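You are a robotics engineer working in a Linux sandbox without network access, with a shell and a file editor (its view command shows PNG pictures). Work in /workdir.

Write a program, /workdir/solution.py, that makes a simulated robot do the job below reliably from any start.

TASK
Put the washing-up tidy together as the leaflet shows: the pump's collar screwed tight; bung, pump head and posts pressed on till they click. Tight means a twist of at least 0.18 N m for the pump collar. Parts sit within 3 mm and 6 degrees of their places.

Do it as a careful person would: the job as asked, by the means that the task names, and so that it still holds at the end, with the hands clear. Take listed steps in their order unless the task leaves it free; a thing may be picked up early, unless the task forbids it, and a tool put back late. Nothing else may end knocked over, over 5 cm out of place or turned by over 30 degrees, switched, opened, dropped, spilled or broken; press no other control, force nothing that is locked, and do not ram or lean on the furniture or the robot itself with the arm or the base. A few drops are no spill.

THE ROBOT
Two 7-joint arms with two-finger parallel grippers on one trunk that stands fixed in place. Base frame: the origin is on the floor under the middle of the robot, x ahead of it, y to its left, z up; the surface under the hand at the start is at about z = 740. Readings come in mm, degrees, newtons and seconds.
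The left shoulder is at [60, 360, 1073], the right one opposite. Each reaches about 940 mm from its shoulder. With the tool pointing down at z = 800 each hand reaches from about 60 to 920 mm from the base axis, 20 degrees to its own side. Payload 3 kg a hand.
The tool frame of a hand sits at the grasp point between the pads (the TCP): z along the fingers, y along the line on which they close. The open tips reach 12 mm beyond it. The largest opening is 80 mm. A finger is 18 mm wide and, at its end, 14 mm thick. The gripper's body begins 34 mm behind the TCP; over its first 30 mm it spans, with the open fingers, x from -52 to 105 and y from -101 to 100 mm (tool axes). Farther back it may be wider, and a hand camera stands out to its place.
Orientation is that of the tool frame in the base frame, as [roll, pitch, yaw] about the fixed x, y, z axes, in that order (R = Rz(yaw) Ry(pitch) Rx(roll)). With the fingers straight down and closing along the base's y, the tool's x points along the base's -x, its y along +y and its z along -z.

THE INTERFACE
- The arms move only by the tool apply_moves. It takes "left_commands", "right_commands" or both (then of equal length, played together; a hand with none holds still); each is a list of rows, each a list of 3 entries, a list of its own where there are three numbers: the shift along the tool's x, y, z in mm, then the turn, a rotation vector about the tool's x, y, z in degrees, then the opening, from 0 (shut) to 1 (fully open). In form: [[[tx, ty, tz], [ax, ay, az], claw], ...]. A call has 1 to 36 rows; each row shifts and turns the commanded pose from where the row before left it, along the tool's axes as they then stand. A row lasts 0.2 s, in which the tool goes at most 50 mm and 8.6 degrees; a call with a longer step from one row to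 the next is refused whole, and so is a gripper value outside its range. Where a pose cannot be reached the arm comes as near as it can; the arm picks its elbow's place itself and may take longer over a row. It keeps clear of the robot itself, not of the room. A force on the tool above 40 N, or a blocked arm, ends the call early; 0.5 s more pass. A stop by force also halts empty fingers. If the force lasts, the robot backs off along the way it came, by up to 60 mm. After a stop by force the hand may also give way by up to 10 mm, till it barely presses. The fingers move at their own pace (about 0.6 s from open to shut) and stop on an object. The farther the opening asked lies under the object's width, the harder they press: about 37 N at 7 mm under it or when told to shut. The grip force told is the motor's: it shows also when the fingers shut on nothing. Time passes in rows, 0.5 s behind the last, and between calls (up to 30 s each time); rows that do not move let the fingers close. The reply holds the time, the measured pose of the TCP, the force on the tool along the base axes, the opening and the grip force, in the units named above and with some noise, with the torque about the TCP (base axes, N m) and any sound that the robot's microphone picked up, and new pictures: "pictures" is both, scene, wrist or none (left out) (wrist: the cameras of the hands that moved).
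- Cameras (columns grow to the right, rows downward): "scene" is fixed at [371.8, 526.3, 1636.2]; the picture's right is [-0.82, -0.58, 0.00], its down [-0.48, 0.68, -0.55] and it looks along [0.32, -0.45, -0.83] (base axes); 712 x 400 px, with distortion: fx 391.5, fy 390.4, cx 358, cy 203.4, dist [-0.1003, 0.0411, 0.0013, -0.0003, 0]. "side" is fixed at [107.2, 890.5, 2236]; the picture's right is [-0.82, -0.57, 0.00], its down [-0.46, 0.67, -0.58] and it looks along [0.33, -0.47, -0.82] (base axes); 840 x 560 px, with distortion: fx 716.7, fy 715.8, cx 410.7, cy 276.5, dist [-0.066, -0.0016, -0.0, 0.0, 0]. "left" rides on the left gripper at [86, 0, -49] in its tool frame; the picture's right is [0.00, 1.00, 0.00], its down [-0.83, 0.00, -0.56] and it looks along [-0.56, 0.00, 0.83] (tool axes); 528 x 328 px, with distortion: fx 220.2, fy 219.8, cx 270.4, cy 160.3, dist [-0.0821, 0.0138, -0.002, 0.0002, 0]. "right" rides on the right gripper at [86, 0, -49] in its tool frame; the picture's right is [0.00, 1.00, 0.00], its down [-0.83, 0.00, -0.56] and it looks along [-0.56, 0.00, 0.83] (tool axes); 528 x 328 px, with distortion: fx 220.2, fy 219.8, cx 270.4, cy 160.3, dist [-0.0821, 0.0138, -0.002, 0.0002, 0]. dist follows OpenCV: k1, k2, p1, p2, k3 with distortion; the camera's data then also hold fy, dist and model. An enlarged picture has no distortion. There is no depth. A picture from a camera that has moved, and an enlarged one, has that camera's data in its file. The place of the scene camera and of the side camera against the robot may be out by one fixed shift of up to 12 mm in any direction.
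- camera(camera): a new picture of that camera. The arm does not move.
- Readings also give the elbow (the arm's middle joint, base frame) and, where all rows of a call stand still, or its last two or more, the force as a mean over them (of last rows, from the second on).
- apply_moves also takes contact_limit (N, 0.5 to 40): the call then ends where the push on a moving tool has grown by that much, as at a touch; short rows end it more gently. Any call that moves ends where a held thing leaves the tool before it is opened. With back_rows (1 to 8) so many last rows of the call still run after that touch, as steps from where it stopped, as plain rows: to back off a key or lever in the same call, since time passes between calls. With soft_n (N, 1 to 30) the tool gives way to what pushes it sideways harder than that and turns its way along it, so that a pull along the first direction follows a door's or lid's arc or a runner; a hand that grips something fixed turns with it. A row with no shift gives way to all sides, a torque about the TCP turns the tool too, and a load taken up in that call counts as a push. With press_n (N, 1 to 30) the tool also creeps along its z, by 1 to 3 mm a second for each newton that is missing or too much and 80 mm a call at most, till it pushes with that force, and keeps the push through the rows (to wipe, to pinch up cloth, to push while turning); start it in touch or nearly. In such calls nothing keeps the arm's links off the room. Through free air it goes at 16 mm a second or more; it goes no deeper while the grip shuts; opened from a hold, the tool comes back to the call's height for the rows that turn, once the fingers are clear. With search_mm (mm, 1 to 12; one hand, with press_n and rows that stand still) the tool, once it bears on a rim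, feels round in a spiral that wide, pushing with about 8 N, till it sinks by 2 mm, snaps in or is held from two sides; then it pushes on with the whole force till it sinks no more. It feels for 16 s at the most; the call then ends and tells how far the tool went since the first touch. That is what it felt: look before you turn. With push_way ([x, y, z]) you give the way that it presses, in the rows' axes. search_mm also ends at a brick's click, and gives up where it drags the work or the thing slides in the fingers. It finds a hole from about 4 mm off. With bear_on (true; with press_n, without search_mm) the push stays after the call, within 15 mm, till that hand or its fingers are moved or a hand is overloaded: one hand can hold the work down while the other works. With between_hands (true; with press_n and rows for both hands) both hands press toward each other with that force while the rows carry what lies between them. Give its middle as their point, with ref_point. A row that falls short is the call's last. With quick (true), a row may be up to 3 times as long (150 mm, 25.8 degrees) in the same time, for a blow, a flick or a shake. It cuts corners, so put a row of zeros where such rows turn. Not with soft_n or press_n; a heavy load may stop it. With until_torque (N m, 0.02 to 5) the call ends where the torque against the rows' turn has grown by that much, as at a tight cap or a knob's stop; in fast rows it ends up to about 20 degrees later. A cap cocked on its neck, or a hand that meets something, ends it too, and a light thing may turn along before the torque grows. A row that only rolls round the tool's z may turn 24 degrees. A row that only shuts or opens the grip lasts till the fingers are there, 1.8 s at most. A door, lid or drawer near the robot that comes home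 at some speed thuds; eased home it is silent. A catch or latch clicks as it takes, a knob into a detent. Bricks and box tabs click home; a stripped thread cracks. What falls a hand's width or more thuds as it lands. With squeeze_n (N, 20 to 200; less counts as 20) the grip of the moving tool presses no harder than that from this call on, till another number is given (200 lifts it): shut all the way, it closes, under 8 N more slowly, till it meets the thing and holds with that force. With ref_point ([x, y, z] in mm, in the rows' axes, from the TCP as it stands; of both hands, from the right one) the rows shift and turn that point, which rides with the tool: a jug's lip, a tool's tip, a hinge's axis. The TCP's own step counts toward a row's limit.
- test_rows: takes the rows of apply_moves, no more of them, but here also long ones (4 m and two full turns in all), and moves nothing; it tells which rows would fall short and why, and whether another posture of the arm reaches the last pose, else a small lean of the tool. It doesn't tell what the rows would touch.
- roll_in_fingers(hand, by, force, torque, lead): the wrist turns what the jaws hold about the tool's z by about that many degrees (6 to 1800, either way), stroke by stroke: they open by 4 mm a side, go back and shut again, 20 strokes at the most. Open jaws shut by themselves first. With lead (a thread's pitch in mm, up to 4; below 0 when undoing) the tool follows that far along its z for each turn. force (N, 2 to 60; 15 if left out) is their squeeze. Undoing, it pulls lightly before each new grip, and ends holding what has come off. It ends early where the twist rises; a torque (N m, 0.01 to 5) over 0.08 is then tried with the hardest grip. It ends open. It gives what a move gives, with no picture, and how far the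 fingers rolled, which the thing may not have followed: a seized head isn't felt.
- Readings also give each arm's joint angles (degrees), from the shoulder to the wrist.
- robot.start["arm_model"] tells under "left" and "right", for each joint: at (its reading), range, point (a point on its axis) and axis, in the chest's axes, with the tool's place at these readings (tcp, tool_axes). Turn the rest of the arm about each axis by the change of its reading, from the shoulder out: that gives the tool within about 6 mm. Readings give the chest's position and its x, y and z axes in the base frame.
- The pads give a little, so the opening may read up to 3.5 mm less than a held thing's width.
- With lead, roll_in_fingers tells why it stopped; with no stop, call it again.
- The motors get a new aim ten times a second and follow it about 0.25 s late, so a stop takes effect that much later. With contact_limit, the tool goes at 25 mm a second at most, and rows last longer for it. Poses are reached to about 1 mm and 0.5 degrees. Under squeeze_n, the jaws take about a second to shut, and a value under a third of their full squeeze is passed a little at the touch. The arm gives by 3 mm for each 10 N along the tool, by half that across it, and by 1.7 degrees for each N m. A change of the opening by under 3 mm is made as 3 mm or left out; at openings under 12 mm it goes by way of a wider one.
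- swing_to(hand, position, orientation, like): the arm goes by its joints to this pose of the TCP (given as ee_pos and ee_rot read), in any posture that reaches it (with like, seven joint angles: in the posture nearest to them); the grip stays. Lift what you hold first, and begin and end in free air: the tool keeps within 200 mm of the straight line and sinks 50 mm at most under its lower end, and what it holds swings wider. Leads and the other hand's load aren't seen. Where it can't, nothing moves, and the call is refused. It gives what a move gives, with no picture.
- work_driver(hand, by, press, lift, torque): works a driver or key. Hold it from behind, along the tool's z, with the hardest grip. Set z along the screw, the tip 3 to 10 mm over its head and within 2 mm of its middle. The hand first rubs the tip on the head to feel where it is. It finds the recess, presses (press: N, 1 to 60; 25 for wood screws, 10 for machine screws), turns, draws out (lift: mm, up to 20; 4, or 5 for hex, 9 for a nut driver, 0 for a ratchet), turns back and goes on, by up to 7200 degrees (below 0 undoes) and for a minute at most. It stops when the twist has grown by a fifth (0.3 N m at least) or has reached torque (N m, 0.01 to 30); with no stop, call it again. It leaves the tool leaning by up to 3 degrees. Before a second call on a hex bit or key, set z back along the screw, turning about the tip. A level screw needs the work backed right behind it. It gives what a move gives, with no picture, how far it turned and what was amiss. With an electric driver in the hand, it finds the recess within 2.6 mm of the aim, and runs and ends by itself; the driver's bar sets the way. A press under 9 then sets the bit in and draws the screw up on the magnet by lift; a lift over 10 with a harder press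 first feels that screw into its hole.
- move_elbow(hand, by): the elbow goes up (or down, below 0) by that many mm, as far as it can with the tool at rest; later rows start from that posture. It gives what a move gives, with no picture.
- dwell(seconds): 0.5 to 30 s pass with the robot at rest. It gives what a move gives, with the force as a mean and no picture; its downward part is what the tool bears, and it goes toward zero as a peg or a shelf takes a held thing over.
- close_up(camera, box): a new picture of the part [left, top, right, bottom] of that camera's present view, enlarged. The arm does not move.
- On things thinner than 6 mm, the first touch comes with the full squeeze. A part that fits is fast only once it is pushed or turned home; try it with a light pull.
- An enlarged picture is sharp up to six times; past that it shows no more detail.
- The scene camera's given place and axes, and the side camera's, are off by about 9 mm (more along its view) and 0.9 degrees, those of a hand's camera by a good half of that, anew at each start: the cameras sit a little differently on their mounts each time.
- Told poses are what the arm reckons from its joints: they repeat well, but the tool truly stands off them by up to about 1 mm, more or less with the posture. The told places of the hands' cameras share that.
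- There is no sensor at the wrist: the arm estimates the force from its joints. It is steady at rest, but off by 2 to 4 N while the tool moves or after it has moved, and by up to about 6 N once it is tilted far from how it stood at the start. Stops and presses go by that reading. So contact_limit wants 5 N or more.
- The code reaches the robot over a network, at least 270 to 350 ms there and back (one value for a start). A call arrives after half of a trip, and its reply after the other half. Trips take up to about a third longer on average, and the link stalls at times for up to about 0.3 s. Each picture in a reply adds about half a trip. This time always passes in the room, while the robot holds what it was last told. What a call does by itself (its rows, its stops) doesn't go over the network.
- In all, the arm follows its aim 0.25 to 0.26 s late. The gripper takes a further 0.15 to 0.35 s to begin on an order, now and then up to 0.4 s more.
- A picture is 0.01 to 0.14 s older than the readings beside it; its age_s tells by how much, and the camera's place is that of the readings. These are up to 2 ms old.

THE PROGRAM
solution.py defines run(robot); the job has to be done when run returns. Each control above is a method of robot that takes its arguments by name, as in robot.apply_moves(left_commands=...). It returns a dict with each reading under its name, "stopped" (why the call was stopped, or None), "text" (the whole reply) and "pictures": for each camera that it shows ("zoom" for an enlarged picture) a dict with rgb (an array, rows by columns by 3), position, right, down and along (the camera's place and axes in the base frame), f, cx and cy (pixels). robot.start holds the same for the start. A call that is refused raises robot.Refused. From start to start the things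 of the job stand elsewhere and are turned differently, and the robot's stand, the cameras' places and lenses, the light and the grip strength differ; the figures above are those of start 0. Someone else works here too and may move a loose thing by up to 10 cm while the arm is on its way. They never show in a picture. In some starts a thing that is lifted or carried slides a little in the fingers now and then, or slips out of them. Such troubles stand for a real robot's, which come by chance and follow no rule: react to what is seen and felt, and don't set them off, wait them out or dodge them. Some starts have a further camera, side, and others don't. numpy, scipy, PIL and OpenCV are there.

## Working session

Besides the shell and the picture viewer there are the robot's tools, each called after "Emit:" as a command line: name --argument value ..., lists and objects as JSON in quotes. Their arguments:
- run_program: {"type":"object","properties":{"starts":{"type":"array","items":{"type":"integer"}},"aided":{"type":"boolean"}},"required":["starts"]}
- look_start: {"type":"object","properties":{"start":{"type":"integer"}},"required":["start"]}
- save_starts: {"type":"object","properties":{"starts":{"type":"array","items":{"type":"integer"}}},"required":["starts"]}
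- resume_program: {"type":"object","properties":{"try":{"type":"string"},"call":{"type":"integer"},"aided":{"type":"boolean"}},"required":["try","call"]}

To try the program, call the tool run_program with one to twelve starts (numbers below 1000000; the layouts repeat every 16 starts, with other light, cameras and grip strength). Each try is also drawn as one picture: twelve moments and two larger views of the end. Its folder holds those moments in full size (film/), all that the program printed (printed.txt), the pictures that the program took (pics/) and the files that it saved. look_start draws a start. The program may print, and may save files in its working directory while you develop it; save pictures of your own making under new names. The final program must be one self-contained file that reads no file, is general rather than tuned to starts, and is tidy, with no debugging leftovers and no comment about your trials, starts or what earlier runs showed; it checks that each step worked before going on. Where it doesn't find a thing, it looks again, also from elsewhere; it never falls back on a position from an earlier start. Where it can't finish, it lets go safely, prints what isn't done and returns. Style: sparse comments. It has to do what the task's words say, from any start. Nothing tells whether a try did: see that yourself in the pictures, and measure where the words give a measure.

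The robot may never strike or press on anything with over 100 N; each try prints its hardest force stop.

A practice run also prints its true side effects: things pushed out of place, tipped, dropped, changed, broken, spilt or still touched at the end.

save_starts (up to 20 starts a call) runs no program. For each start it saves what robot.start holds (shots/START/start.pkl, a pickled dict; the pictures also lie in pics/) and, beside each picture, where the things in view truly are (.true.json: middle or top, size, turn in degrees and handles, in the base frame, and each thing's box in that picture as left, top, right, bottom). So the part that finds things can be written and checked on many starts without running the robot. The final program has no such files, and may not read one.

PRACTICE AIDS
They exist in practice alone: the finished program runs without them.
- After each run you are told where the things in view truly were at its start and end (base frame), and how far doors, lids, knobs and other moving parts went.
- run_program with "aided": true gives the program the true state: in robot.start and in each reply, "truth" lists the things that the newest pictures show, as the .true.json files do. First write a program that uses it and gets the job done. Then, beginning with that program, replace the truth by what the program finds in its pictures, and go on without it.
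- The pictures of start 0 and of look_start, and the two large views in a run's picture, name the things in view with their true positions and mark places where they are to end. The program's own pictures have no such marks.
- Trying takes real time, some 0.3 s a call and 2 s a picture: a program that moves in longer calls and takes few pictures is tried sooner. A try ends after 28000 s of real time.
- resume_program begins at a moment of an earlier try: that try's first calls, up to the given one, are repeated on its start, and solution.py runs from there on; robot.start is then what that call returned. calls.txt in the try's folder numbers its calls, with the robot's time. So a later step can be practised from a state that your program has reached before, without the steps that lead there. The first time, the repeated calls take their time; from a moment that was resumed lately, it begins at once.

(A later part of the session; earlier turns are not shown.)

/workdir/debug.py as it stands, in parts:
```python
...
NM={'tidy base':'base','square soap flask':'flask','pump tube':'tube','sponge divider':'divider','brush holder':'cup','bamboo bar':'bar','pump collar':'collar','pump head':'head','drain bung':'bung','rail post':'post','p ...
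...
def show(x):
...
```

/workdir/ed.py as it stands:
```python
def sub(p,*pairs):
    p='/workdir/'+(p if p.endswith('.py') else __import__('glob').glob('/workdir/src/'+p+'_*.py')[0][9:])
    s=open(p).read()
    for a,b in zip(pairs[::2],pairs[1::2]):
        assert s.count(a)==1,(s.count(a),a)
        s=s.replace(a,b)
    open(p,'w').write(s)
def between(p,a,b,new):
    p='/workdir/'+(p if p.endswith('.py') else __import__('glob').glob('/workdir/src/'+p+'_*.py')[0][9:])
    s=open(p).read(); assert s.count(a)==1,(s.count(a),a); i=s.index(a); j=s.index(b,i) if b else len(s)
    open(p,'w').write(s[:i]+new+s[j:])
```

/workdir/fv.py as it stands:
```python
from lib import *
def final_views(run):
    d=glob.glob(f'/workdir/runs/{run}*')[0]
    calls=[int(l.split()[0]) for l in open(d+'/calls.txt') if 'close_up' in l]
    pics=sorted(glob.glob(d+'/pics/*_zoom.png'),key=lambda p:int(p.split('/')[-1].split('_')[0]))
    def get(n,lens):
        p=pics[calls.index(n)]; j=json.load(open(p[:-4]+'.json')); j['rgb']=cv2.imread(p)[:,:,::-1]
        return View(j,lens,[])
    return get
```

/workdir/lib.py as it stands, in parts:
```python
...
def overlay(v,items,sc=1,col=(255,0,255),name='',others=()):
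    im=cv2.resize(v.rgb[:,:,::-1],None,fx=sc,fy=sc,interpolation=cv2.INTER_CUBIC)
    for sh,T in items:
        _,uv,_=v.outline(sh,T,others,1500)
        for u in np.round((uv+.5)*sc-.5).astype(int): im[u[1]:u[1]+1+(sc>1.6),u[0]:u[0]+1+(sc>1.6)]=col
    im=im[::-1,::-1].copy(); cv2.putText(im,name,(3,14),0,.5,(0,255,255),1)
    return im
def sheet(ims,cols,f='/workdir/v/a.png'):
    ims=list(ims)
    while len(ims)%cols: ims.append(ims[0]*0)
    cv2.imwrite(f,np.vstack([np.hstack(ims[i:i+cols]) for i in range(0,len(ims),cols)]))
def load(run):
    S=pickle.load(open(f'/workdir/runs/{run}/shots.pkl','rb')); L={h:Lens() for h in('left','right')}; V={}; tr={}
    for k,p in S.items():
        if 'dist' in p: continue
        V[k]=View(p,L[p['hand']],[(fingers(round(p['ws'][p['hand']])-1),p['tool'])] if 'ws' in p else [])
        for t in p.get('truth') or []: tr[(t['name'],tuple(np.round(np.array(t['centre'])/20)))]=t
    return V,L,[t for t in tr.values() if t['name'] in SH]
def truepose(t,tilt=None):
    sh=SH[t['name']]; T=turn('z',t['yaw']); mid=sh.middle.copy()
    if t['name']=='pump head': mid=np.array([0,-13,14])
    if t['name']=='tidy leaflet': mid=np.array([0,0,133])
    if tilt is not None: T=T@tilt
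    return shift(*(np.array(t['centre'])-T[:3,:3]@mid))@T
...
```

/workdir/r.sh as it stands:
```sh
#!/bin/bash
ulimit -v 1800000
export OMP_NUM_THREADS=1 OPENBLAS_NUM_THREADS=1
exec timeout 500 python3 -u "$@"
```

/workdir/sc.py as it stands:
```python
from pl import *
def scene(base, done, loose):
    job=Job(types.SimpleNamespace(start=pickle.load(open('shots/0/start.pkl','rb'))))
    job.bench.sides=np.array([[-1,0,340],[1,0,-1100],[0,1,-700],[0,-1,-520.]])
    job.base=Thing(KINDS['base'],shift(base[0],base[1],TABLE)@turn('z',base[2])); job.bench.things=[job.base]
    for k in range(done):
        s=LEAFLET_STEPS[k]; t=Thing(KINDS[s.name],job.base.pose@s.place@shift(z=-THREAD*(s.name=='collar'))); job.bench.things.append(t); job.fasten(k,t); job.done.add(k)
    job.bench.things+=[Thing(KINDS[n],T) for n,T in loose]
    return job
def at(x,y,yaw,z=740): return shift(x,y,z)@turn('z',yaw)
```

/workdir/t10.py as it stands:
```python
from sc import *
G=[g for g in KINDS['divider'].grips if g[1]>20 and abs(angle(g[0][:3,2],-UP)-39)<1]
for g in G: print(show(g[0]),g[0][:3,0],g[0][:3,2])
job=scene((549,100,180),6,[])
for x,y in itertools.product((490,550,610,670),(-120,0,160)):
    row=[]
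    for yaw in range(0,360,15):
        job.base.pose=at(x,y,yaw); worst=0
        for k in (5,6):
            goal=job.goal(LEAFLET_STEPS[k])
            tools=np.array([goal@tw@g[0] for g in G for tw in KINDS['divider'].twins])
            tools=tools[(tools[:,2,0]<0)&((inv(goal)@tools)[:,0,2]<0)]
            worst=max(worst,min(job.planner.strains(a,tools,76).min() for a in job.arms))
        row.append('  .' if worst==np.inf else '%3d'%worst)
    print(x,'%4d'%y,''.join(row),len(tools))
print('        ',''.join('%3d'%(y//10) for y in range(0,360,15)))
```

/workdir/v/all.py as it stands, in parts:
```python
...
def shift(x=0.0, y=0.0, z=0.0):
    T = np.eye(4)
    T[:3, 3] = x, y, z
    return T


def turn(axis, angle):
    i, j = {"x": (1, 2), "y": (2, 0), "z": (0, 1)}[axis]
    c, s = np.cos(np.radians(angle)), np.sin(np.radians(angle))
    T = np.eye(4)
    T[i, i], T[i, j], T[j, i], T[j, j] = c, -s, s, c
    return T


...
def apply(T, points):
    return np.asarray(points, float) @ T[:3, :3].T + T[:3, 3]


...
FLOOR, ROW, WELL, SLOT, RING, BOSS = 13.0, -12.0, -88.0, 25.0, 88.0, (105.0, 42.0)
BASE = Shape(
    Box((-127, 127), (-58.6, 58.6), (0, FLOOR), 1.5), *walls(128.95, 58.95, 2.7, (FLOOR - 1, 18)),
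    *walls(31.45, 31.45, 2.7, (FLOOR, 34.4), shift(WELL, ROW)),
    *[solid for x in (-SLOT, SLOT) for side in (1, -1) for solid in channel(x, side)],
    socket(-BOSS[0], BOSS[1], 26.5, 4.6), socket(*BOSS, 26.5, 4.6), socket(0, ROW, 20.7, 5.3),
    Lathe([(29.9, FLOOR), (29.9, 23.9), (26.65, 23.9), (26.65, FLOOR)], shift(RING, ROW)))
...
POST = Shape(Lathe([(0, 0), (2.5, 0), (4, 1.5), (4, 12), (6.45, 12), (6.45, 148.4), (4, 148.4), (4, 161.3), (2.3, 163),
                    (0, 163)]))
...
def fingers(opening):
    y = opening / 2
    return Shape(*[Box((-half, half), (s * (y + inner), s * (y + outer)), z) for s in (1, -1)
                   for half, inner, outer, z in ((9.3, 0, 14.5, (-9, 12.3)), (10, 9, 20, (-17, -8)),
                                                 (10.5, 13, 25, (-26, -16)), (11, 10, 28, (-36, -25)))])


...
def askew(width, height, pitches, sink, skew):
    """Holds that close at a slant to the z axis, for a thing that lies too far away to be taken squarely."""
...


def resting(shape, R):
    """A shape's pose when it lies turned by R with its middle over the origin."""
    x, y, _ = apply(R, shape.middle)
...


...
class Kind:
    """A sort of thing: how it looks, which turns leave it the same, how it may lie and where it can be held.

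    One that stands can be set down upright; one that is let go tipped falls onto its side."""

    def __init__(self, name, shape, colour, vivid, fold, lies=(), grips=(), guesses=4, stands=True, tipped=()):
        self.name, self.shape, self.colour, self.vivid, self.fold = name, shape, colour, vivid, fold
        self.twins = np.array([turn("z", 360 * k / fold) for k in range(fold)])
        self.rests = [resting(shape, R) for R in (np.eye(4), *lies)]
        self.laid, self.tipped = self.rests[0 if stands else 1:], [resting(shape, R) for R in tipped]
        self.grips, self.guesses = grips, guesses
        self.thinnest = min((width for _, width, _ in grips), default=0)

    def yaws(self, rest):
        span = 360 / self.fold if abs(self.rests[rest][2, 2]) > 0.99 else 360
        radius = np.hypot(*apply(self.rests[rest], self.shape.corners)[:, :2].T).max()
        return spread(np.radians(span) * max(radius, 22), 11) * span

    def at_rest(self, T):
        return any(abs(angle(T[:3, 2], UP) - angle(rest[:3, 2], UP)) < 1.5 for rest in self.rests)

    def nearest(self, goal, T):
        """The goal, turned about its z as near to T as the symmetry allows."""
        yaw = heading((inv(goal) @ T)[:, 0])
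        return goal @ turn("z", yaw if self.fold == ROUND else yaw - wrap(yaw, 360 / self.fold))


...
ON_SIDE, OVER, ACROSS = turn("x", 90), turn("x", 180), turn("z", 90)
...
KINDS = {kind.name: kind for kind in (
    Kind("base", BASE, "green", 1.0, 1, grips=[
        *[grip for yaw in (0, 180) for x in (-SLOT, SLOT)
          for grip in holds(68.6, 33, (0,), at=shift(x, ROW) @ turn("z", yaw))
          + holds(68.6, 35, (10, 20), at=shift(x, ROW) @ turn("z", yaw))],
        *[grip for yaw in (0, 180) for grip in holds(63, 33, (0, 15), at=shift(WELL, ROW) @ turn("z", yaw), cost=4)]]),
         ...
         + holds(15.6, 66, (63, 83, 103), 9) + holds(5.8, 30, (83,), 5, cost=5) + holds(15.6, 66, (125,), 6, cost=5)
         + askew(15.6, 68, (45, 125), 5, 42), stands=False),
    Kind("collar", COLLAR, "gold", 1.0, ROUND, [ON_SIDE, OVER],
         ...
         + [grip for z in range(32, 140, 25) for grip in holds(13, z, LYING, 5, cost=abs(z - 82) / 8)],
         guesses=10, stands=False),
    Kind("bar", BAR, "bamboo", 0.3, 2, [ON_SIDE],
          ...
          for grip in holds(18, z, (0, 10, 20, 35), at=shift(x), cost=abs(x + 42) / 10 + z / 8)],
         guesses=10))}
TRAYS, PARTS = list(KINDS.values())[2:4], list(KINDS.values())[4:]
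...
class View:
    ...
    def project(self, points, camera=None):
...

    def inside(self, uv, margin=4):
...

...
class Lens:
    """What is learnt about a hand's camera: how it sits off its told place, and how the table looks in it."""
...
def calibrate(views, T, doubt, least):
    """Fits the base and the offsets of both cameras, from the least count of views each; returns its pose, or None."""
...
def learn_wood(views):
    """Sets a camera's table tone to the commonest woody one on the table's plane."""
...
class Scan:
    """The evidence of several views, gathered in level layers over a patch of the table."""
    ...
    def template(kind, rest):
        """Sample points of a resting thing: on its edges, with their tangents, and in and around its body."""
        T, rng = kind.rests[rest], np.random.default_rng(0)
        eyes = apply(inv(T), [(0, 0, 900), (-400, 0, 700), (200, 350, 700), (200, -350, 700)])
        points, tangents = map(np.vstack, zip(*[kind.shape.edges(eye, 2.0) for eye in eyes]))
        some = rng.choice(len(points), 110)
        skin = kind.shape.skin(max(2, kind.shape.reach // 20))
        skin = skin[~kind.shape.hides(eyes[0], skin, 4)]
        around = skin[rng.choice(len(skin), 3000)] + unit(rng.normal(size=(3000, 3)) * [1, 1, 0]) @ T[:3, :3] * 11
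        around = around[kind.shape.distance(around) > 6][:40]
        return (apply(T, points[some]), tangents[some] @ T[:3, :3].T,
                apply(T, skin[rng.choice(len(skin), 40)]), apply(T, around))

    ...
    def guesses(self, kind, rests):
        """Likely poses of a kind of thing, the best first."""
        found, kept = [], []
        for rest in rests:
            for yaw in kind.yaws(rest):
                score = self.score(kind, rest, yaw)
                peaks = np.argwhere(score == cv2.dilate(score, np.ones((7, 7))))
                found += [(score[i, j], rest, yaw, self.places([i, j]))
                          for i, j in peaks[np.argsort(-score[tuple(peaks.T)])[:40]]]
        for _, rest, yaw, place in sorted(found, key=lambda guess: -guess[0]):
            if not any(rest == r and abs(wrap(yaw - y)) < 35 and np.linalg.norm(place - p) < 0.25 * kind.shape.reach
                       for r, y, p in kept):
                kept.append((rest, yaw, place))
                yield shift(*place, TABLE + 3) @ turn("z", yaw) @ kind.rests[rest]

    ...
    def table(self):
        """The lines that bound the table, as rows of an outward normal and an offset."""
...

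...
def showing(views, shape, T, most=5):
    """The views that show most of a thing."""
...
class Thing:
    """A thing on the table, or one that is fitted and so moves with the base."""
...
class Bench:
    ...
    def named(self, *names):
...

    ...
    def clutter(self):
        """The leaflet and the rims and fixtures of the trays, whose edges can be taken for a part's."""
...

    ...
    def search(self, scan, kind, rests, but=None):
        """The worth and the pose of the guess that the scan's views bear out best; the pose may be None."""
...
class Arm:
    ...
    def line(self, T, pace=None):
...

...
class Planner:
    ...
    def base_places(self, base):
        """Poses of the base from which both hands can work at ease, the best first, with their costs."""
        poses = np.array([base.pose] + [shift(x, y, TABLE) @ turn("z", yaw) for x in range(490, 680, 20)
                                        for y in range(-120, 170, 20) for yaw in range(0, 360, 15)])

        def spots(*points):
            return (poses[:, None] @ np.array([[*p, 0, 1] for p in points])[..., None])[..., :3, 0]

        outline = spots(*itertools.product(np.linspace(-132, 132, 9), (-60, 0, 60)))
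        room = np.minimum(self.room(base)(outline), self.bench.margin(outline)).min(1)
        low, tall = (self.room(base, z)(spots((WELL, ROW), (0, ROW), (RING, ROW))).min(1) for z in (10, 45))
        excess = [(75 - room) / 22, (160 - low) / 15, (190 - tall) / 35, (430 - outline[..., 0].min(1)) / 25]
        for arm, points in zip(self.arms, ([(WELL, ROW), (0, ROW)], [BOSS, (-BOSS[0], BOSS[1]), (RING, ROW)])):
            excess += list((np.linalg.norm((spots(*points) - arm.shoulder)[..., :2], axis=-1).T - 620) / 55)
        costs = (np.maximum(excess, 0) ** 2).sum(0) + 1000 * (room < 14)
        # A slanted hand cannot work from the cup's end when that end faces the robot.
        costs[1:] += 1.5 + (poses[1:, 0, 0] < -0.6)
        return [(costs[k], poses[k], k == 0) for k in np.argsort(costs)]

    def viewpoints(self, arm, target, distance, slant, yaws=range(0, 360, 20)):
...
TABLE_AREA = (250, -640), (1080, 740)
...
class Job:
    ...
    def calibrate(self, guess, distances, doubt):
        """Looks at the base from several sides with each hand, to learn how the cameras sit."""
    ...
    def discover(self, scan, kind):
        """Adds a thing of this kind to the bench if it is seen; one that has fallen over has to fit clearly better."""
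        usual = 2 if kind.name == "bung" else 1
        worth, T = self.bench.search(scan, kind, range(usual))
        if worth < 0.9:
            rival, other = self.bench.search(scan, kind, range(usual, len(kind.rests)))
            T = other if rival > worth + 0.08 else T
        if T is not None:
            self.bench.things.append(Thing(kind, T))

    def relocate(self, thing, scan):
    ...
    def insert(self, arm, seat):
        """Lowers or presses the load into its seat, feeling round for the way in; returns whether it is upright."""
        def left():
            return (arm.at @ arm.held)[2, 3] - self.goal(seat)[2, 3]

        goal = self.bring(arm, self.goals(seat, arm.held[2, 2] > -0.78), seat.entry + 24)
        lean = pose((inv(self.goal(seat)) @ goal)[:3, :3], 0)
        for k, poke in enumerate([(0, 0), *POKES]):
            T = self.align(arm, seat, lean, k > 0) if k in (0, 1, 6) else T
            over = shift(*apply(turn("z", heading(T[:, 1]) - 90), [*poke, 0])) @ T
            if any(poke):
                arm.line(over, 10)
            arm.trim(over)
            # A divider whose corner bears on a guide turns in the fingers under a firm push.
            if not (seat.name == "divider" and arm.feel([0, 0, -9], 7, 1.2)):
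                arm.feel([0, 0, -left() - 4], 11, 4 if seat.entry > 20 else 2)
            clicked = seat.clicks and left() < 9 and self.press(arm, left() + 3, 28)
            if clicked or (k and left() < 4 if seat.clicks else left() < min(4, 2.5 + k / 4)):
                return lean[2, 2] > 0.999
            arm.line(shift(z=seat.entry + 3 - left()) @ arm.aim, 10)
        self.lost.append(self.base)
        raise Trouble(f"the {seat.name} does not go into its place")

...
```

```bash
cd /workdir && cp -r src src_5 && cat > e1.py <<'E'
from ed import *
sub('f','''        # A slanted hand cannot work from the cup's end when that end faces the robot.
        costs[1:] += 1.5 + (poses[1:, 0, 0] < -0.6)
''','''        # A slanted hand cannot work from the cup's end when that end faces the robot.
        costs += 5 * (poses[:, 0, 0] < -0.1)
        costs[1:] += 1.5
''')
E
cat > t11.py <<'E'
from sc import *
import json
for s in range(16):
    tr=json.load(open(glob.glob(f'shots/{s}/**/*scene.true.json',recursive=True)[0]))
    tr=tr if isinstance(tr,list) else tr.get('things',tr)
    job=Job(types.SimpleNamespace(start=pickle.load(open(f'shots/{s}/start.pkl','rb'))))
    job.bench.sides=np.array([[-1,0,340],[1,0,-1100],[0,1,-700],[0,-1,-520.]])
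    job.bench.things=[Thing(KINDS[NM[t['name']]],truepose(t)) for t in tr if t['name'] in NM]
    if not job.bench.named('base'): print(s,'nobase'); continue
    job.base=job.bench.named('base')[0]
    out=[]
    for n,(c,T,stays) in enumerate(job.planner.base_places(job.base)[:60]):
        move=None if stays else job.planner.move(job.base,job.base.pose,[T],25)
        if move or stays:
            print(s,len(job.bench.things),show(job.base.pose),'->',n,'%.1f'%c,show(T),stays,move and '%.1f'%move.cost); break
    else: print(s,'NONE')
E
ls shots/0 shots/0/pics; ./r.sh t11.py; python3 e1.py; ./r.sh t11.py
```

```text
shots/0:
pics
start.pkl

shots/0/pics:
000_left.json
000_left.png
000_left.true.json
000_right.json
000_right.png
000_right.true.json
000_scene.json
000_scene.png
000_scene.true.json
000_side.json
000_side.png
000_side.true.json
0 13 <735.0 61.0 739.5 t0.0 y-176.0> -> 0 6.3 <490.0 -100.0 740.0 t0.0 y-90.0> False 1.8
1 14 <710.0 35.0 739.5 t0.0 y81.0> -> 0 3.6 <530.0 80.0 740.0 t0.0 y120.0> False 0.7
2 15 <660.0 104.0 739.5 t0.0 y144.0> -> 0 6.1 <550.0 100.0 740.0 t0.0 y165.0> False 0.7
3 14 <700.0 2.0 739.5 t0.0 y-131.0> -> 0 1.6 <490.0 0.0 740.0 t0.0 y90.0> False 2.1
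4 14 <605.0 201.0 739.5 t0.0 y52.0> -> 0 11.2 <530.0 160.0 740.0 t0.0 y180.0> False 0.9
5 14 <734.0 73.0 739.5 t0.0 y-82.0> -> 0 9.9 <570.0 140.0 740.0 t0.0 y150.0> False 4.8
6 13 <658.0 206.0 739.5 t0.0 y52.0> -> 0 6.1 <550.0 80.0 740.0 t0.0 y180.0> False 0.7
7 15 <656.0 95.0 739.5 t0.0 y14.0> -> 0 3.4 <530.0 80.0 740.0 t0.0 y120.0> False 0.8
8 14 <596.0 -48.0 739.5 t0.0 y-3.0> -> 0 3.3 <490.0 20.0 740.0 t0.0 y90.0> False 0.7
9 15 <664.0 116.0 739.5 t0.0 y-97.0> -> 0 8.1 <570.0 120.0 740.0 t0.0 y150.0> False 3.8
10 14 <706.0 94.0 739.5 t0.0 y-35.0> -> 0 7.0 <550.0 120.0 740.0 t0.0 y150.0> False 3.7
11 14 <685.0 154.0 739.5 t0.0 y147.0> -> 0 6.2 <490.0 100.0 740.0 t0.0 y-90.0> False 5.1
12 14 <679.0 161.0 739.5 t0.0 y97.0> -> 0 7.7 <550.0 100.0 740.0 t0.0 y180.0> False 0.7
13 14 <722.0 75.0 739.5 t0.0 y97.0> -> 0 4.2 <550.0 80.0 740.0 t0.0 y135.0> False 0.9
14 14 <623.0 -3.0 739.5 t0.0 y0.0> -> 0 5.2 <550.0 -20.0 740.0 t0.0 y0.0> False 0.7
15 15 <596.0 146.0 739.5 t0.0 y-71.0> -> 0 7.4 <490.0 120.0 740.0 t0.0 y-90.0> False 0.7
0 13 <735.0 61.0 739.5 t0.0 y-176.0> -> 0 6.3 <490.0 -100.0 740.0 t0.0 y-90.0> False 1.8
1 14 <710.0 35.0 739.5 t0.0 y81.0> -> 0 6.7 <550.0 40.0 740.0 t0.0 y-30.0> False 3.1
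2 15 <660.0 104.0 739.5 t0.0 y144.0> -> 0 10.1 <550.0 100.0 740.0 t0.0 y165.0> False 0.7
3 14 <700.0 2.0 739.5 t0.0 y-131.0> -> 0 1.6 <490.0 0.0 740.0 t0.0 y90.0> False 2.1
4 14 <605.0 201.0 739.5 t0.0 y52.0> -> 0 15.2 <530.0 160.0 740.0 t0.0 y180.0> False 0.9
5 14 <734.0 73.0 739.5 t0.0 y-82.0> -> 0 13.9 <570.0 140.0 740.0 t0.0 y150.0> False 4.8
6 13 <658.0 206.0 739.5 t0.0 y52.0> -> 0 7.8 <490.0 120.0 740.0 t0.0 y-90.0> False 1.4
7 15 <656.0 95.0 739.5 t0.0 y14.0> -> 0 6.6 <530.0 80.0 740.0 t0.0 y-60.0> False 0.8
8 14 <596.0 -48.0 739.5 t0.0 y-3.0> -> 0 3.3 <490.0 20.0 740.0 t0.0 y90.0> False 0.7
9 15 <664.0 116.0 739.5 t0.0 y-97.0> -> 0 12.1 <570.0 120.0 740.0 t0.0 y150.0> False 3.8
10 14 <706.0 94.0 739.5 t0.0 y-35.0> -> 0 11.0 <550.0 120.0 740.0 t0.0 y150.0> False 3.7
11 14 <685.0 154.0 739.5 t0.0 y147.0> -> 0 6.2 <490.0 100.0 740.0 t0.0 y-90.0> False 5.1
12 14 <679.0 161.0 739.5 t0.0 y97.0> -> 0 11.7 <550.0 100.0 740.0 t0.0 y180.0> False 0.7
13 14 <722.0 75.0 739.5 t0.0 y97.0> -> 0 6.0 <490.0 100.0 740.0 t0.0 y-90.0> False 6.0
14 14 <623.0 -3.0 739.5 t0.0 y0.0> -> 0 5.2 <550.0 -20.0 740.0 t0.0 y0.0> False 0.7
15 15 <596.0 146.0 739.5 t0.0 y-71.0> -> 0 7.4 <490.0 120.0 740.0 t0.0 y-90.0> False 0.7
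```

```bash
cd /workdir && grep -n "close_up\|" runs/054_start223/calls.txt | sed -n '645,760p' | cut -c1-110 | awk '{print $1,$2,$3,$4}' | tr '\n' ';'; tail -30 runs/054_start223/printed.txt
```

```text
645:645 1224.8 s apply_moves;646:646 1225.3 s test_rows;647:647 1229.1 s apply_moves;648:648 1229.4 s close_up;649:649 1230.4 s test_rows;650:650 1234.3 s apply_moves;651:651 1234.8 s test_rows;652:652 1239.7 s apply_moves;653:653 1240.0 s close_up;654:654 1240.8 s test_rows;655:655 1244.1 s apply_moves;656:656 1244.4 s close_up;657:657 1245.0 s test_rows;658:658 1249.4 s apply_moves;659:659 1249.7 s close_up;660:660 1254.4 s test_rows;661:661 1258.5 s apply_moves;662:662 1258.9 s test_rows;663:663 1262.7 s apply_moves;664:664 1263.1 s close_up;665:665 1263.9 s test_rows;666:666 1267.8 s apply_moves;667:667 1268.2 s test_rows;668:668 1273.1 s apply_moves;669:669 1273.4 s close_up;670:670 1274.1 s test_rows;671:671 1277.3 s apply_moves;672:672 1277.7 s close_up;673:673 1278.3 s test_rows;674:674 1282.8 s apply_moves;675:675 1283.1 s close_up;676:676 1285.9 s test_rows;677:677 1288.1 s apply_moves;678:678 1288.4 s close_up;679:679 1288.9 s close_up;680:680 1289.4 s close_up;681:681 1289.9 s close_up;682:682 1290.5 s test_rows;683:683 1293.1 s apply_moves;684:684 1293.4 s close_up;685:685 1293.9 s close_up;686:686 1294.3 s close_up;687:687 1294.8 s close_up;688:688 1295.4 s test_rows;689:689 1297.8 s apply_moves;690:690 1298.1 s close_up;691:691 1298.6 s close_up;692:692 1299.1 s close_up;693:693 1299.6 s close_up;694:694 1300.2 s test_rows;695:695 1303.4 s apply_moves;696:696 1303.8 s close_up;697:697 1304.2 s close_up;698:698 1304.8 s close_up;699:699 1305.2 s close_up;700:700 1305.8 s test_rows;701:701 1308.6 s apply_moves;702:702 1308.9 s close_up;703:703 1309.4 s close_up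;704:704 1310.0 s close_up;705:705 1310.4 s close_up;706:706 1311.0 s test_rows;707:707 1313.4 s apply_moves;708:708 1313.7 s close_up;709:709 1314.2 s close_up;710:710 1314.7 s close_up;711:711 1315.2 s close_up;712:712 1343.3 s test_rows;713:713 1346.5 s apply_moves;714:714 1346.9 s close_up;715:715 1347.3 s close_up;716:716 1347.9 s close_up;717:717 1348.4 s close_up;718:718 1348.9 s test_rows;719:719 1351.6 s apply_moves;720:720 1351.9 s close_up;721:721 1352.4 s close_up;722:722 1352.9 s close_up;723:723 1353.4 s close_up;724:724 1353.9 s test_rows;725:725 1356.3 s apply_moves;726:726 1356.6 s close_up;727:727 1357.1 s close_up;728:728 1357.6 s close_up;729:729 1358.1 s close_up;730:730 1358.7 s test_rows;731:731 1361.3 s apply_moves;732:732 1361.7 s test_rows;733:733 1364.9 s apply_moves;734:734 1365.2 s close_up;735:735 1365.7 s close_up;736:736 1366.2 s close_up;737:737 1366.7 s close_up;738:738 1367.2 s test_rows;739:739 1369.8 s apply_moves;740:740 1370.1 s close_up;741:741 1370.6 s close_up;742:742 1371.1 s close_up;743:743 1371.6 s close_up;744:744 1372.1 s test_rows;745:745 1374.6 s apply_moves;746:746 1374.9 s close_up;747:747 1375.4 s close_up;748:748 1375.9 s close_up;749:749 1376.4 s close_up;750:750 1405.3 s test_rows;751:751 1408.0 s apply_moves;752:752 1408.4 s test_rows;753:753 1411.8 s apply_moves;754:754 1412.2 s close_up;755:755 1412.7 s close_up;756:756 1413.2 s close_up;757:757 1413.7 s close_up;758:758 1414.2 s test_rows;759:759 1416.8 s apply_moves;760:760 1417.2 s close_up;Trying again: the hand missed the collar
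Trying again: the post slipped out of the fingers
Trying again: the post was not where it had been seen
Trying again: the post is not seen in its place
Trying again: the post was not found
Trying again: the post was not found
Trying again: the post was not found
Trying again: the post was not found
Trying again: the post lies where neither hand can take it
Trying again: the post was not where it had been seen
Trying again: the post was not found
Trying again: the post was not found
Trying again: the post was not where it had been seen
Not done: post, bar.
```

```bash
cd /workdir && cat src/e_arm.py | sed -n 1,215p; ./r.sh t10.py
```

```text
# ---------------------------------------------------------------- moving an arm

class Trouble(Exception):
    """A step did not go as planned; the message says how."""


def dot(a, b):
    return (a * b).sum(-1, keepdims=True)


class Arm:
    """Keeps the commanded pose (aim), the measured one (at) and what the hand holds."""

    def __init__(self, robot, name):
        self.robot, self.name, self.side = robot, name, 1 if name == "left" else -1
        self.shoulder = np.add(robot.start["chest position"], robot.start["arm_model"][name]["point"][0])
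        self.lens, self.load, self.held, self.dropped, self.heard = Lens(), None, None, None, ""
        self.offers = 0
        self.read(robot.start)
        self.aim, self.opening = self.at, min(80, self.width)

    def read(self, reply):
        R = Rotation.from_euler("xyz", reply[f"{self.name}_ee_rot"], degrees=True).as_matrix()
        self.at, self.width = pose(R, reply[f"{self.name}_ee_pos"]), reply[f"{self.name}_grip_width"]
        self.twist, self.stopped = reply[f"{self.name}_wrist_torque"][2], reply.get("stopped") or ""
        self.heard += str(reply.get("heard") or "")
        self.joints = reply[f"{self.name}_joint angles"]

    @property
    def wound(self):
        """Whether the shoulder's joints have drifted against each other, toward their ends."""
        return abs(self.joints[0]) > 105 or abs(self.joints[2]) > 75

    def unwind(self, T):
        """Swings the tool to a pose, with the joints near their middles."""
        orientation = Rotation.from_matrix(T[:3, :3]).as_euler("xyz", degrees=True)
        self.read(self.robot.swing_to(hand=self.name, position=T[:3, 3].tolist(),
                                      orientation=orientation.tolist(), like=[0, 15, 0, 100, 0, 65, 0]))
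        self.aim = self.at
        self.check_load()

    def check_load(self):
        if self.load and ("left the tool" in self.stopped or self.width < self.load.kind.thinnest - 5):
            self.load.pose = self.at @ self.held
            self.dropped, self.load = self.load, None
            raise Trouble(f"the {self.dropped.kind.name} slipped out of the fingers")

    def posture(self, T):
        """For tool poses, with the elbow up: wrist, elbow, the wrist's bend, its swing aside, and the hand's roll."""
        z, flange = T[..., :3, 2], T[..., :3, 3] - 207 * T[..., :3, 2]
        wrist = flange - 88 * unit((flange - self.shoulder) * [1, 1, 0])
        for _ in range(4):
            stretch = np.linalg.norm(wrist - self.shoulder, axis=-1, keepdims=True)
            along, left = unit(wrist - self.shoulder), unit(np.cross(UP, wrist - self.shoulder))
            cos = np.clip((326.6 ** 2 + stretch ** 2 - 392.8 ** 2) / (2 * 326.6 * stretch), -1, 1)
            elbow = self.shoulder + 326.6 * (cos * along + np.sqrt(1 - cos ** 2) * np.cross(along, left))
            forearm = 0.978 * unit(wrist - elbow) + 0.21 * np.cross(left, unit(wrist - elbow))
            square = forearm - dot(forearm, z) * z
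            sense = np.where(dot(square, np.cross(z, left)) < 0, -1, 1)
            out = unit(square) * sense
            wrist = flange - 88 * out
        bend = sense * np.arccos(np.clip(dot(forearm, z), -1, 1))
        swing = np.arccos(np.clip(dot(np.cross(out, z), left), -1, 1))
        roll = self.side * np.arctan2(dot(np.cross(out, T[..., :3, 0]), z), -dot(out, T[..., :3, 0]))
        bend, swing, roll = np.degrees([bend, swing, roll])[..., 0]
        return wrist, elbow, bend, swing, wrap(roll + 45) - 45

    def strain(self, T):
        """A cost for holding the tool at these poses, infinite out of reach."""
        wrist, _, bend, swing, roll = self.posture(T)
        stretch = np.linalg.norm(wrist - self.shoulder, axis=-1)
        tilt = np.degrees(np.arccos(np.clip(-T[..., 2, 2], -1, 1)))
        excess = [(stretch - 660) / 18, (330 - stretch) / 30, (30 - bend) / 14, (swing - 45) / 18,
                  (abs(roll + 45) - 70) / 35, tilt / 22, (-60 - self.side * T[..., 1, 3]) / 80]
        able = (stretch < 718) & (stretch > 240) & (bend > -20) & (bend < 150) & (abs(roll + 45) < 155) & (tilt < 65)
        return np.where(able, (np.maximum(excess, 0) ** 2).sum(0), np.inf)

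    def bodies(self, T, opening):
        wrist, elbow = self.posture(T)[:2]
        return [(fingers(round(opening)), T), (PALM, T), (FOREARM, pose(aligning(UP, elbow - wrist), wrist))]

    def coordinates(self, T=None):
        """Place, tilt and a yaw that is unwrapped as the last joint goes, of a pose or of the present aim."""
        T, roll = (self.aim, self.joints[6]) if T is None else (T, self.posture(T)[4])
        tilt, near = aligning(-UP, T[:3, 2]), heading(T[:3, 3] - self.shoulder) + self.side * roll
        return np.r_[T[:3, 3], rotvec(tilt)[:2], near + wrap(heading(tilt.T @ -T[:3, 0]) - near)]

    @staticmethod
    def placed(c):
        return pose(rotation([c[3], c[4], 0]), c[:3]) @ turn("z", c[5]) @ DOWN

    def leg(self, a, b, pace):
        """Poses, one a row, that ease from coordinates a to b."""
        degrees = np.linalg.norm(b[3:5] - a[3:5]) + abs(b[5] - a[5])
        rows = max(np.linalg.norm(b[:3] - a[:3]) / pace, degrees / 7.5)
        if rows < 0.002:
            return []
        speeds = np.r_[0.3, 0.65, np.ones(int(np.ceil(rows)) - 1), 0.65, 0.3] if rows > 0.3 else np.ones(1)
        return [self.placed(a + (b - a) * f) for f in np.cumsum(speeds) / speeds.sum()]

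    def rows(self, poses):
        steps = [unstep(inv(a) @ b).tolist() for a, b in zip([self.aim, *poses], poses)]
        return {f"{self.name}_commands": [[d[:3], d[3:], self.opening / 80] for d in steps]}

    def play(self, poses, **options):
        """Runs the poses, one a row; returns whether all were run."""
        for first in range(0, len(poses), 36):
            some = poses[first:first + 36]
            self.read(self.robot.apply_moves(**self.rows(some), pictures="none", **options))
            if self.stopped:
                way = unit(some[-1][:3, 3] - self.aim[:3, 3])
                along = shift(*way * (way @ (self.at - self.aim)[:3, 3])) @ self.aim
                self.aim = along if "contact_limit" in options and gap(along, self.at)[0] < 5 else self.at
            else:
                self.aim = some[-1]
            self.check_load()
            if self.stopped:
                return False
        return True

    def able(self, route):
        """Whether the robot says that it can follow a route of coordinates."""
        count = max(1, 34 // (len(route) - 1))
        poses = [self.placed(a + (b - a) * (k + 1) / count) for a, b in zip(route, route[1:]) for k in range(count)]
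        return "every row is in reach" in self.robot.test_rows(**self.rows(poses[-36:]))["text"]

    def follow(self, route, pace=None):
        """Goes through free air along a route of coordinates."""
        pace = pace or (30 if self.load else 45)
        poses = [T for a, b in zip(route, route[1:]) for T in self.leg(a, b, pace)]
        for _ in range(2):
            if not self.play(poses):
                raise Trouble(f"the {self.name} arm was stopped: {self.stopped}")
            error = unstep(inv(self.aim) @ self.at)
            off = max(np.linalg.norm(error[:3]) / 3, np.linalg.norm(error[3:]) / 2)
            poses, self.aim = [self.aim] * 2, self.aim @ step(error * (1 if off > 1 else 0.3))
            if off <= 1:
                return
            if off > 4:
                break
        raise Trouble(f"the {self.name} arm fell short of its aim")

    def line(self, T, pace=None):
        a, b = self.coordinates(), self.coordinates(T)
        b[5] = a[5] + wrap(b[5] - a[5])
        self.follow([a, b], pace)

    def trim(self, T):
        """Takes out what is left of the error between the tool and a pose close by."""
        for _ in range(4):
            distance, degrees = gap(self.at, T)
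            if distance < 0.25 and degrees < 0.15:
                break
            self.play([self.aim @ inv(self.at) @ T])

    def feel(self, vector, force, pace=4.0):
        """Shifts the tool until it meets this force; returns whether it did."""
        count = int(np.ceil(np.linalg.norm(vector) / pace))
        return not self.play([shift(*np.multiply(vector, (k + 1) / count)) @ self.aim for k in range(count)],
                             contact_limit=force)

    def grip(self, opening):
        self.opening = min(80, opening)
        self.play([self.aim] * 2)

    def wrench(self, torque):
        """Shuts the fingers and turns them on, up to a torque; returns the most that they met."""
        def turned():
            """The mean of the torque reading and of what the arm's give tells."""
            self.play([self.aim @ turn("z", 1.5)] * 3)
            return (self.twist + rotvec(inv(self.at) @ self.aim)[2] / 1.7) / 2

        free, most = turned(), 0
        self.grip(0)
        for _ in range(12):
            most = max(most, turned() - free)
            if most > torque:
                break
        return most

    def look(self, points, screens=()):
        """An enlarged picture of the hand's camera that holds the points."""
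        q = apply(inv(self.at @ MOUNT @ step(self.lens.offset)), points)
        xy = np.clip(q[:, :2] / np.maximum(q[:, 2:], 1), -1.5, 1.5)
        r2 = dot(xy, xy)
        size = np.array([528, 328])
        uv = np.clip(size / 2 + 220 * xy * (1 - 0.08 * r2 + 0.014 * r2 * r2), 0, size)
        half = size / 2 * np.clip(((uv.max(0) - uv.min(0) + 20) / size).max(), 1 / 6, 1)
        middle = np.clip((uv.max(0) + uv.min(0)) / 2, half, size - half)
        return self.close_up([*middle - half, *middle + half], screens)

    def close_up(self, box, screens=()):
        picture = self.robot.close_up(camera=self.name, box=[float(v) for v in box])["pictures"]["zoom"]
        return View(picture, self.lens, [(fingers(round(self.width)), self.at), *screens])
<10.5 0.0 56.0 t39.0 y180.0> [-0.78  0.    0.63] [-0.63  0.   -0.78]
<-10.5 0.0 56.0 t39.0 y180.0> [-0.78  0.   -0.63] [ 0.63  0.   -0.78]
490 -120   5  4  4  4  4  6  9  .  .  .  .  .  .  .  .  .  .  .  9  5  4  4  4  4 1
490    0   4  4  3  3  4  5  9  .  .  .  .  .  .  .  .  .  .  .  .  6  4  3  3  4 1
490  160   5  4  4  4  4  5  7  .  .  .  .  .  .  .  .  .  .  .  .  7  5  4  4  5 1
550 -120   5  6  5  4  4  5  6 20  .  .  .  .  .  .  .  .  .  .  6  4  3  3  4  4 1
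550    0   5  4  3  3  3  4  6  .  .  .  .  .  .  .  .  .  .  .  7  4  3  3  3  4 1
550  160   5  4  4  4  3  4  5  9  .  .  .  .  .  . 19 16 20 21  7  6  5  4  5  6 1
610 -120   6 10 11  6  4  4  5  7 18 14 15 19  .  .  .  .  .  8  5  3  3  3  4  4 1
610    0   . 12  5  3  3  3  5  8  .  .  .  .  .  .  .  .  .  .  5  4  3  3  3  8 1
610  160   6  4  4  3  3  3  4  6  .  .  . 11 11 13 17 14 20  8  6  5  4  6  8  8 1
670 -120   .  .  .  .  9  5  4  4  8 15 12 14 10 10  .  .  .  6  4  3  3  3  6  . 1
670    0   .  .  .  8  3  3  4  5 21 16  .  . 19 16  .  . 21  6  4  3  3  4 13  . 1
670  160   .  .  8  3  3  3  3  5  9  . 16 11 10  8 11 20  8  6  5  6  9  .  .  . 1
           0  1  3  4  6  7  9 10 12 13 15 16 18 19 21 22 24 25 27 28 30 31 33 34
```

```bash
cd /workdir && cat > e2.py <<'E'
from ed import *
sub('f','''        # A slanted hand cannot work from the cup's end when that end faces the robot.
        costs += 5 * (poses[:, 0, 0] < -0.1)
        costs[1:] += 1.5
''','''        # A divider that has fallen flat can only go in with the hand slanted, from the cup's end.
        slanted = poses[:, None] @ [shift(x + 10, ROW, 69) @ turn("y", 39) @ turn("x", 180) for x in (-SLOT, SLOT)]
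        strains = np.min([self.strains(arm, slanted, 76) for arm in self.arms], axis=0).max(1)
        costs += np.minimum(strains / 5, PEN)
        costs[1:] += 1.5
''')
E
python3 e2.py; sed -i 's/^for s in range(16):/import sys\nglobals()["PEN"]=float(sys.argv[1]); import lib; lib.PEN=PEN\nfor s in range(16):/' t11.py
python3 - <<'E'
import sys; sys.path.insert(0,'/workdir')
from lib import *
T=shift(10.5,0,56)@turn("y",39)@turn("x",180); print(T[:3,0],T[:3,2])
E
./r.sh t11.py 8; ./r.sh t11.py 30
```

```text
[ 0.78  0.   -0.63] [-0.63 -0.   -0.78]
0 13 <735.0 61.0 739.5 t0.0 y-176.0> -> 0 8.3 <490.0 -100.0 740.0 t0.0 y-90.0> False 1.8
1 14 <710.0 35.0 739.5 t0.0 y81.0> -> 0 7.4 <550.0 40.0 740.0 t0.0 y-30.0> False 3.1
2 15 <660.0 104.0 739.5 t0.0 y144.0> -> 0 13.1 <550.0 100.0 740.0 t0.0 y165.0> False 0.7
3 14 <700.0 2.0 739.5 t0.0 y-131.0> -> 0 2.5 <550.0 -40.0 740.0 t0.0 y-60.0> False 0.7
4 14 <605.0 201.0 739.5 t0.0 y52.0> -> 0 15.5 <550.0 140.0 740.0 t0.0 y-165.0> False 0.9
5 14 <734.0 73.0 739.5 t0.0 y-82.0> -> 0 16.9 <570.0 140.0 740.0 t0.0 y150.0> False 4.8
6 13 <658.0 206.0 739.5 t0.0 y52.0> -> 0 10.8 <490.0 140.0 740.0 t0.0 y90.0> False 0.8
7 15 <656.0 95.0 739.5 t0.0 y14.0> -> 0 7.4 <530.0 80.0 740.0 t0.0 y-60.0> False 0.8
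8 14 <596.0 -48.0 739.5 t0.0 y-3.0> -> 0 5.2 <490.0 20.0 740.0 t0.0 y90.0> False 0.7
9 15 <664.0 116.0 739.5 t0.0 y-97.0> -> 0 15.1 <570.0 120.0 740.0 t0.0 y150.0> False 3.8
10 14 <706.0 94.0 739.5 t0.0 y-35.0> -> 0 14.0 <550.0 120.0 740.0 t0.0 y150.0> False 3.7
11 14 <685.0 154.0 739.5 t0.0 y147.0> -> 0 9.0 <490.0 100.0 740.0 t0.0 y90.0> False 0.7
12 14 <679.0 161.0 739.5 t0.0 y97.0> -> 0 14.5 <570.0 100.0 740.0 t0.0 y-165.0> False 0.7
13 14 <722.0 75.0 739.5 t0.0 y97.0> -> 0 7.8 <490.0 100.0 740.0 t0.0 y90.0> False 0.9
14 14 <623.0 -3.0 739.5 t0.0 y0.0> -> 0 6.2 <550.0 -20.0 740.0 t0.0 y0.0> False 0.7
15 15 <596.0 146.0 739.5 t0.0 y-71.0> -> 0 10.0 <490.0 120.0 740.0 t0.0 y90.0> False 4.7
0 13 <735.0 61.0 739.5 t0.0 y-176.0> -> 0 8.3 <490.0 -100.0 740.0 t0.0 y-90.0> False 1.8
1 14 <710.0 35.0 739.5 t0.0 y81.0> -> 0 7.4 <550.0 40.0 740.0 t0.0 y-30.0> False 3.1
2 15 <660.0 104.0 739.5 t0.0 y144.0> -> 0 14.0 <490.0 160.0 740.0 t0.0 y-75.0> False 6.0
3 14 <700.0 2.0 739.5 t0.0 y-131.0> -> 0 2.5 <550.0 -40.0 740.0 t0.0 y-60.0> False 0.7
4 14 <605.0 201.0 739.5 t0.0 y52.0> -> 0 15.5 <550.0 140.0 740.0 t0.0 y-165.0> False 0.9
5 14 <734.0 73.0 739.5 t0.0 y-82.0> -> 0 17.4 <590.0 160.0 740.0 t0.0 y180.0> False 2.6
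6 13 <658.0 206.0 739.5 t0.0 y52.0> -> 0 10.8 <490.0 140.0 740.0 t0.0 y90.0> False 0.8
7 15 <656.0 95.0 739.5 t0.0 y14.0> -> 0 7.4 <530.0 80.0 740.0 t0.0 y-60.0> False 0.8
8 14 <596.0 -48.0 739.5 t0.0 y-3.0> -> 0 5.2 <490.0 20.0 740.0 t0.0 y90.0> False 0.7
9 15 <664.0 116.0 739.5 t0.0 y-97.0> -> 0 17.3 <590.0 160.0 740.0 t0.0 y180.0> False 2.6
10 14 <706.0 94.0 739.5 t0.0 y-35.0> -> 0 14.6 <590.0 140.0 740.0 t0.0 y180.0> False 2.5
11 14 <685.0 154.0 739.5 t0.0 y147.0> -> 0 9.0 <490.0 100.0 740.0 t0.0 y90.0> False 0.7
12 14 <679.0 161.0 739.5 t0.0 y97.0> -> 0 14.5 <570.0 100.0 740.0 t0.0 y-165.0> False 0.7
13 14 <722.0 75.0 739.5 t0.0 y97.0> -> 0 7.8 <490.0 100.0 740.0 t0.0 y90.0> False 0.9
14 14 <623.0 -3.0 739.5 t0.0 y0.0> -> 0 6.2 <550.0 -20.0 740.0 t0.0 y0.0> False 0.7
15 15 <596.0 146.0 739.5 t0.0 y-71.0> -> 0 10.0 <490.0 120.0 740.0 t0.0 y90.0> False 4.7
```

```bash
cd /workdir && cat > e3.py <<'E'
from ed import *
sub('f','np.minimum(strains / 5, PEN)','np.minimum(strains / 4, 14)')
sub('g','''            if clicked or (k and left() < 4 if seat.clicks else left() < min(4, 2.5 + k / 4)):
                return lean[2, 2] > 0.999
            arm.line(shift(z=seat.entry + 3 - left()) @ arm.aim, 10)
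        self.lost.append(self.base)
''','''            # A post that sinks without a click at a later try has more likely slid up in the fingers.
            silent = k == 1 if seat.name == "post" else k > 0
            if clicked or (silent and left() < 4 if seat.clicks else left() < min(4, 2.5 + k / 4)):
                return lean[2, 2] > 0.999
            arm.line(shift(z=seat.entry + 3 - left()) @ arm.aim, 10)
        self.lost.append(self.base)
        arm.offers += 3 * arm.load.fallen
''')
sub('b','''    One that stands can be set down upright; one that is let go tipped falls onto its side."""

    def __init__(self, name, shape, colour, vivid, fold, lies=(), grips=(), guesses=4, stands=True, tipped=()):
''','''    One that stands can be set down upright; one that is let go tipped falls onto its side; a long one may come to
    rest propped on something."""

    def __init__(self, name, shape, colour, vivid, fold, lies=(), grips=(), guesses=4, stands=True, tipped=(),
                 propped=()):
''','''        self.grips, self.guesses = grips, guesses
''','''        self.attitudes = self.rests + [resting(shape, R) for R in propped]
        self.grips, self.guesses = grips, guesses
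''','''        span = 360 / self.fold if abs(self.rests[rest][2, 2]) > 0.99 else 360
        radius = np.hypot(*apply(self.rests[rest], self.shape.corners)[:, :2].T).max()
''','''        span = 360 / self.fold if abs(self.attitudes[rest][2, 2]) > 0.99 else 360
        radius = np.hypot(*apply(self.attitudes[rest], self.shape.corners)[:, :2].T).max()
''','''         guesses=10, stands=False),''','''         guesses=10, stands=False, propped=[turn("x", a) for a in (74, 58, 40)]),''',
'''         + askew(15.6, 68, (45, 125), 5, 42), stands=False),''','''         + askew(15.6, 68, (45, 125), 5, 42), stands=False, propped=[turn("x", a) for a in (45, 65, 105, 125)]),''',
'''         guesses=10))}''','''         guesses=10, propped=[turn("y", a) @ R for a in (14, 28) for R in (np.eye(4), ON_SIDE)]))}''')
sub('d','T, rng = kind.rests[rest], np','T, rng = kind.attitudes[rest], np','@ turn("z", yaw) @ kind.rests[rest]','@ turn("z", yaw) @ kind.attitudes[rest]')
sub('g','''            T = other if rival > worth + 0.08 else T
''','''            T = other if rival > worth + 0.08 else T
        if T is None and self.sweeps > 1:
            T = self.bench.search(scan, kind, range(len(kind.rests), len(kind.attitudes)))[1]
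''')
E
python3 e3.py; ./r.sh t11.py 0
cat > t12.py <<'E'
from fv import *
from sc import *
get=final_views('054_start223'); L={h:Lens() for h in ('left','right')}
calls=[678,679,680,681,684,685,686,687,690,691,692,693,695+1,697,698,699,702,703,704,705,708,709,710,711]
V=[get(c,L['left' if k<12 else 'right']) for k,c in enumerate(calls)]
learn_wood(V[:12]); learn_wood(V[12:])
job=scene((490,119,-90),9,[])
guess=job.base.pose
print(show(calibrate([v for v in V if v.inside(v.project(guess[None,:3,3])).all()],guess,5*np.array([1,1,.7,.09,.09,.2]),2) if 0 else guess))
scan=Scan(V,*TABLE_AREA); job.bench.sides=scan.table()
for kind in TRAYS: job.discover(scan,kind)
print([show(t) for t in job.bench.things])
scan=Scan(V,*TABLE_AREA,job.bench.clutter())
for name in ('post','bar','tube'):
  kind=KINDS[name]
  for rests in (range(len(kind.rests)),range(len(kind.rests),len(kind.attitudes))):
    t=time.time(); w,T=job.bench.search(scan,kind,rests); print(name,rests,w,T is not None and (show(T),apply(T,kind.shape.middle)),time.time()-t)
    if name=='post' and T is not None: P=T
sheet([overlay(v,[(POST,P),(BASE,job.base.pose)]) for v in showing(V,POST,P,4)],2)
E
./r.sh t12.py
```

```text
0 13 <735.0 61.0 739.5 t0.0 y-176.0> -> 0 8.8 <490.0 -100.0 740.0 t0.0 y-90.0> False 1.8
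1 14 <710.0 35.0 739.5 t0.0 y81.0> -> 0 7.6 <550.0 40.0 740.0 t0.0 y-30.0> False 3.1
2 15 <660.0 104.0 739.5 t0.0 y144.0> -> 0 14.4 <490.0 160.0 740.0 t0.0 y-75.0> False 6.0
3 14 <700.0 2.0 739.5 t0.0 y-131.0> -> 0 2.7 <550.0 -40.0 740.0 t0.0 y-60.0> False 0.7
4 14 <605.0 201.0 739.5 t0.0 y52.0> -> 0 16.6 <550.0 140.0 740.0 t0.0 y-165.0> False 0.9
5 14 <734.0 73.0 739.5 t0.0 y-82.0> -> 0 18.1 <590.0 160.0 740.0 t0.0 y180.0> False 2.6
6 13 <658.0 206.0 739.5 t0.0 y52.0> -> 0 11.1 <490.0 140.0 740.0 t0.0 y90.0> False 0.8
7 15 <656.0 95.0 739.5 t0.0 y14.0> -> 0 7.6 <530.0 80.0 740.0 t0.0 y-60.0> False 0.8
8 14 <596.0 -48.0 739.5 t0.0 y-3.0> -> 0 5.7 <490.0 20.0 740.0 t0.0 y90.0> False 0.7
9 15 <664.0 116.0 739.5 t0.0 y-97.0> -> 0 17.9 <590.0 160.0 740.0 t0.0 y180.0> False 2.6
10 14 <706.0 94.0 739.5 t0.0 y-35.0> -> 0 15.2 <590.0 140.0 740.0 t0.0 y180.0> False 2.5
11 14 <685.0 154.0 739.5 t0.0 y147.0> -> 0 9.4 <490.0 100.0 740.0 t0.0 y90.0> False 0.7
12 14 <679.0 161.0 739.5 t0.0 y97.0> -> 0 15.5 <570.0 100.0 740.0 t0.0 y-165.0> False 0.7
13 14 <722.0 75.0 739.5 t0.0 y97.0> -> 0 8.2 <490.0 100.0 740.0 t0.0 y90.0> False 0.9
14 14 <623.0 -3.0 739.5 t0.0 y0.0> -> 0 6.4 <550.0 -20.0 740.0 t0.0 y0.0> False 0.7
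15 15 <596.0 146.0 739.5 t0.0 y-71.0> -> 0 10.4 <490.0 120.0 740.0 t0.0 y90.0> False 4.7
<490.0 119.0 740.0 t0.0 y-90.0>
['base<490.0 119.0 740.0 t0.0 y-90.0>', 'bung<478.0 119.0 753.5 t0.0 y-90.0>', 'flask<478.0 207.0 753.0 t0.0 y-90.0>', 'tube<478.0 207.0 767.0 t0.0 y-90.0>', 'collar<478.0 207.0 838.0 t0.0 y-90.0>', 'head<478.0 207.0 873.0 t0.0 y-90.0>', 'divider<478.0 144.0 753.0 t0.0 y-90.0>', 'divider<478.0 94.0 753.0 t0.0 y-90.0>', 'cup<478.0 31.0 753.0 t0.0 y-90.0>', 'post<532.0 224.0 754.5 t0.0 y-90.0>', 'pump tray<660.8 450.6 740.0 t0.0 y-101.1>', 'rail tray<618.8 -249.3 740.0 t0.0 y-100.1>']
post range(0, 2) 0.8612976034426455 ('<818.9 -93.6 749.2 t88.9 y178.9>', array([820.45, -12.08, 747.7 ])) 8.068865060806274
post range(2, 5) 0.8045754621329433 ('<818.5 -98.2 744.7 t81.8 y-174.4>', array([810.67, -17.88, 756.27])) 10.881271362304688
bar range(0, 2) 0.9069502084490356 ('<692.9 14.8 741.4 t0.8 y60.2>', array([692.94,  14.84, 747.36])) 8.144756555557251
bar range(2, 6) 0.8519845926415685 ('<911.8 414.9 773.4 t87.9 y76.7>', array([917.64, 413.6 , 773.66])) 14.971721887588501
tube range(0, 2) 0 False 5.6085569858551025
tube range(2, 6) 0 False 8.20993185043335
```

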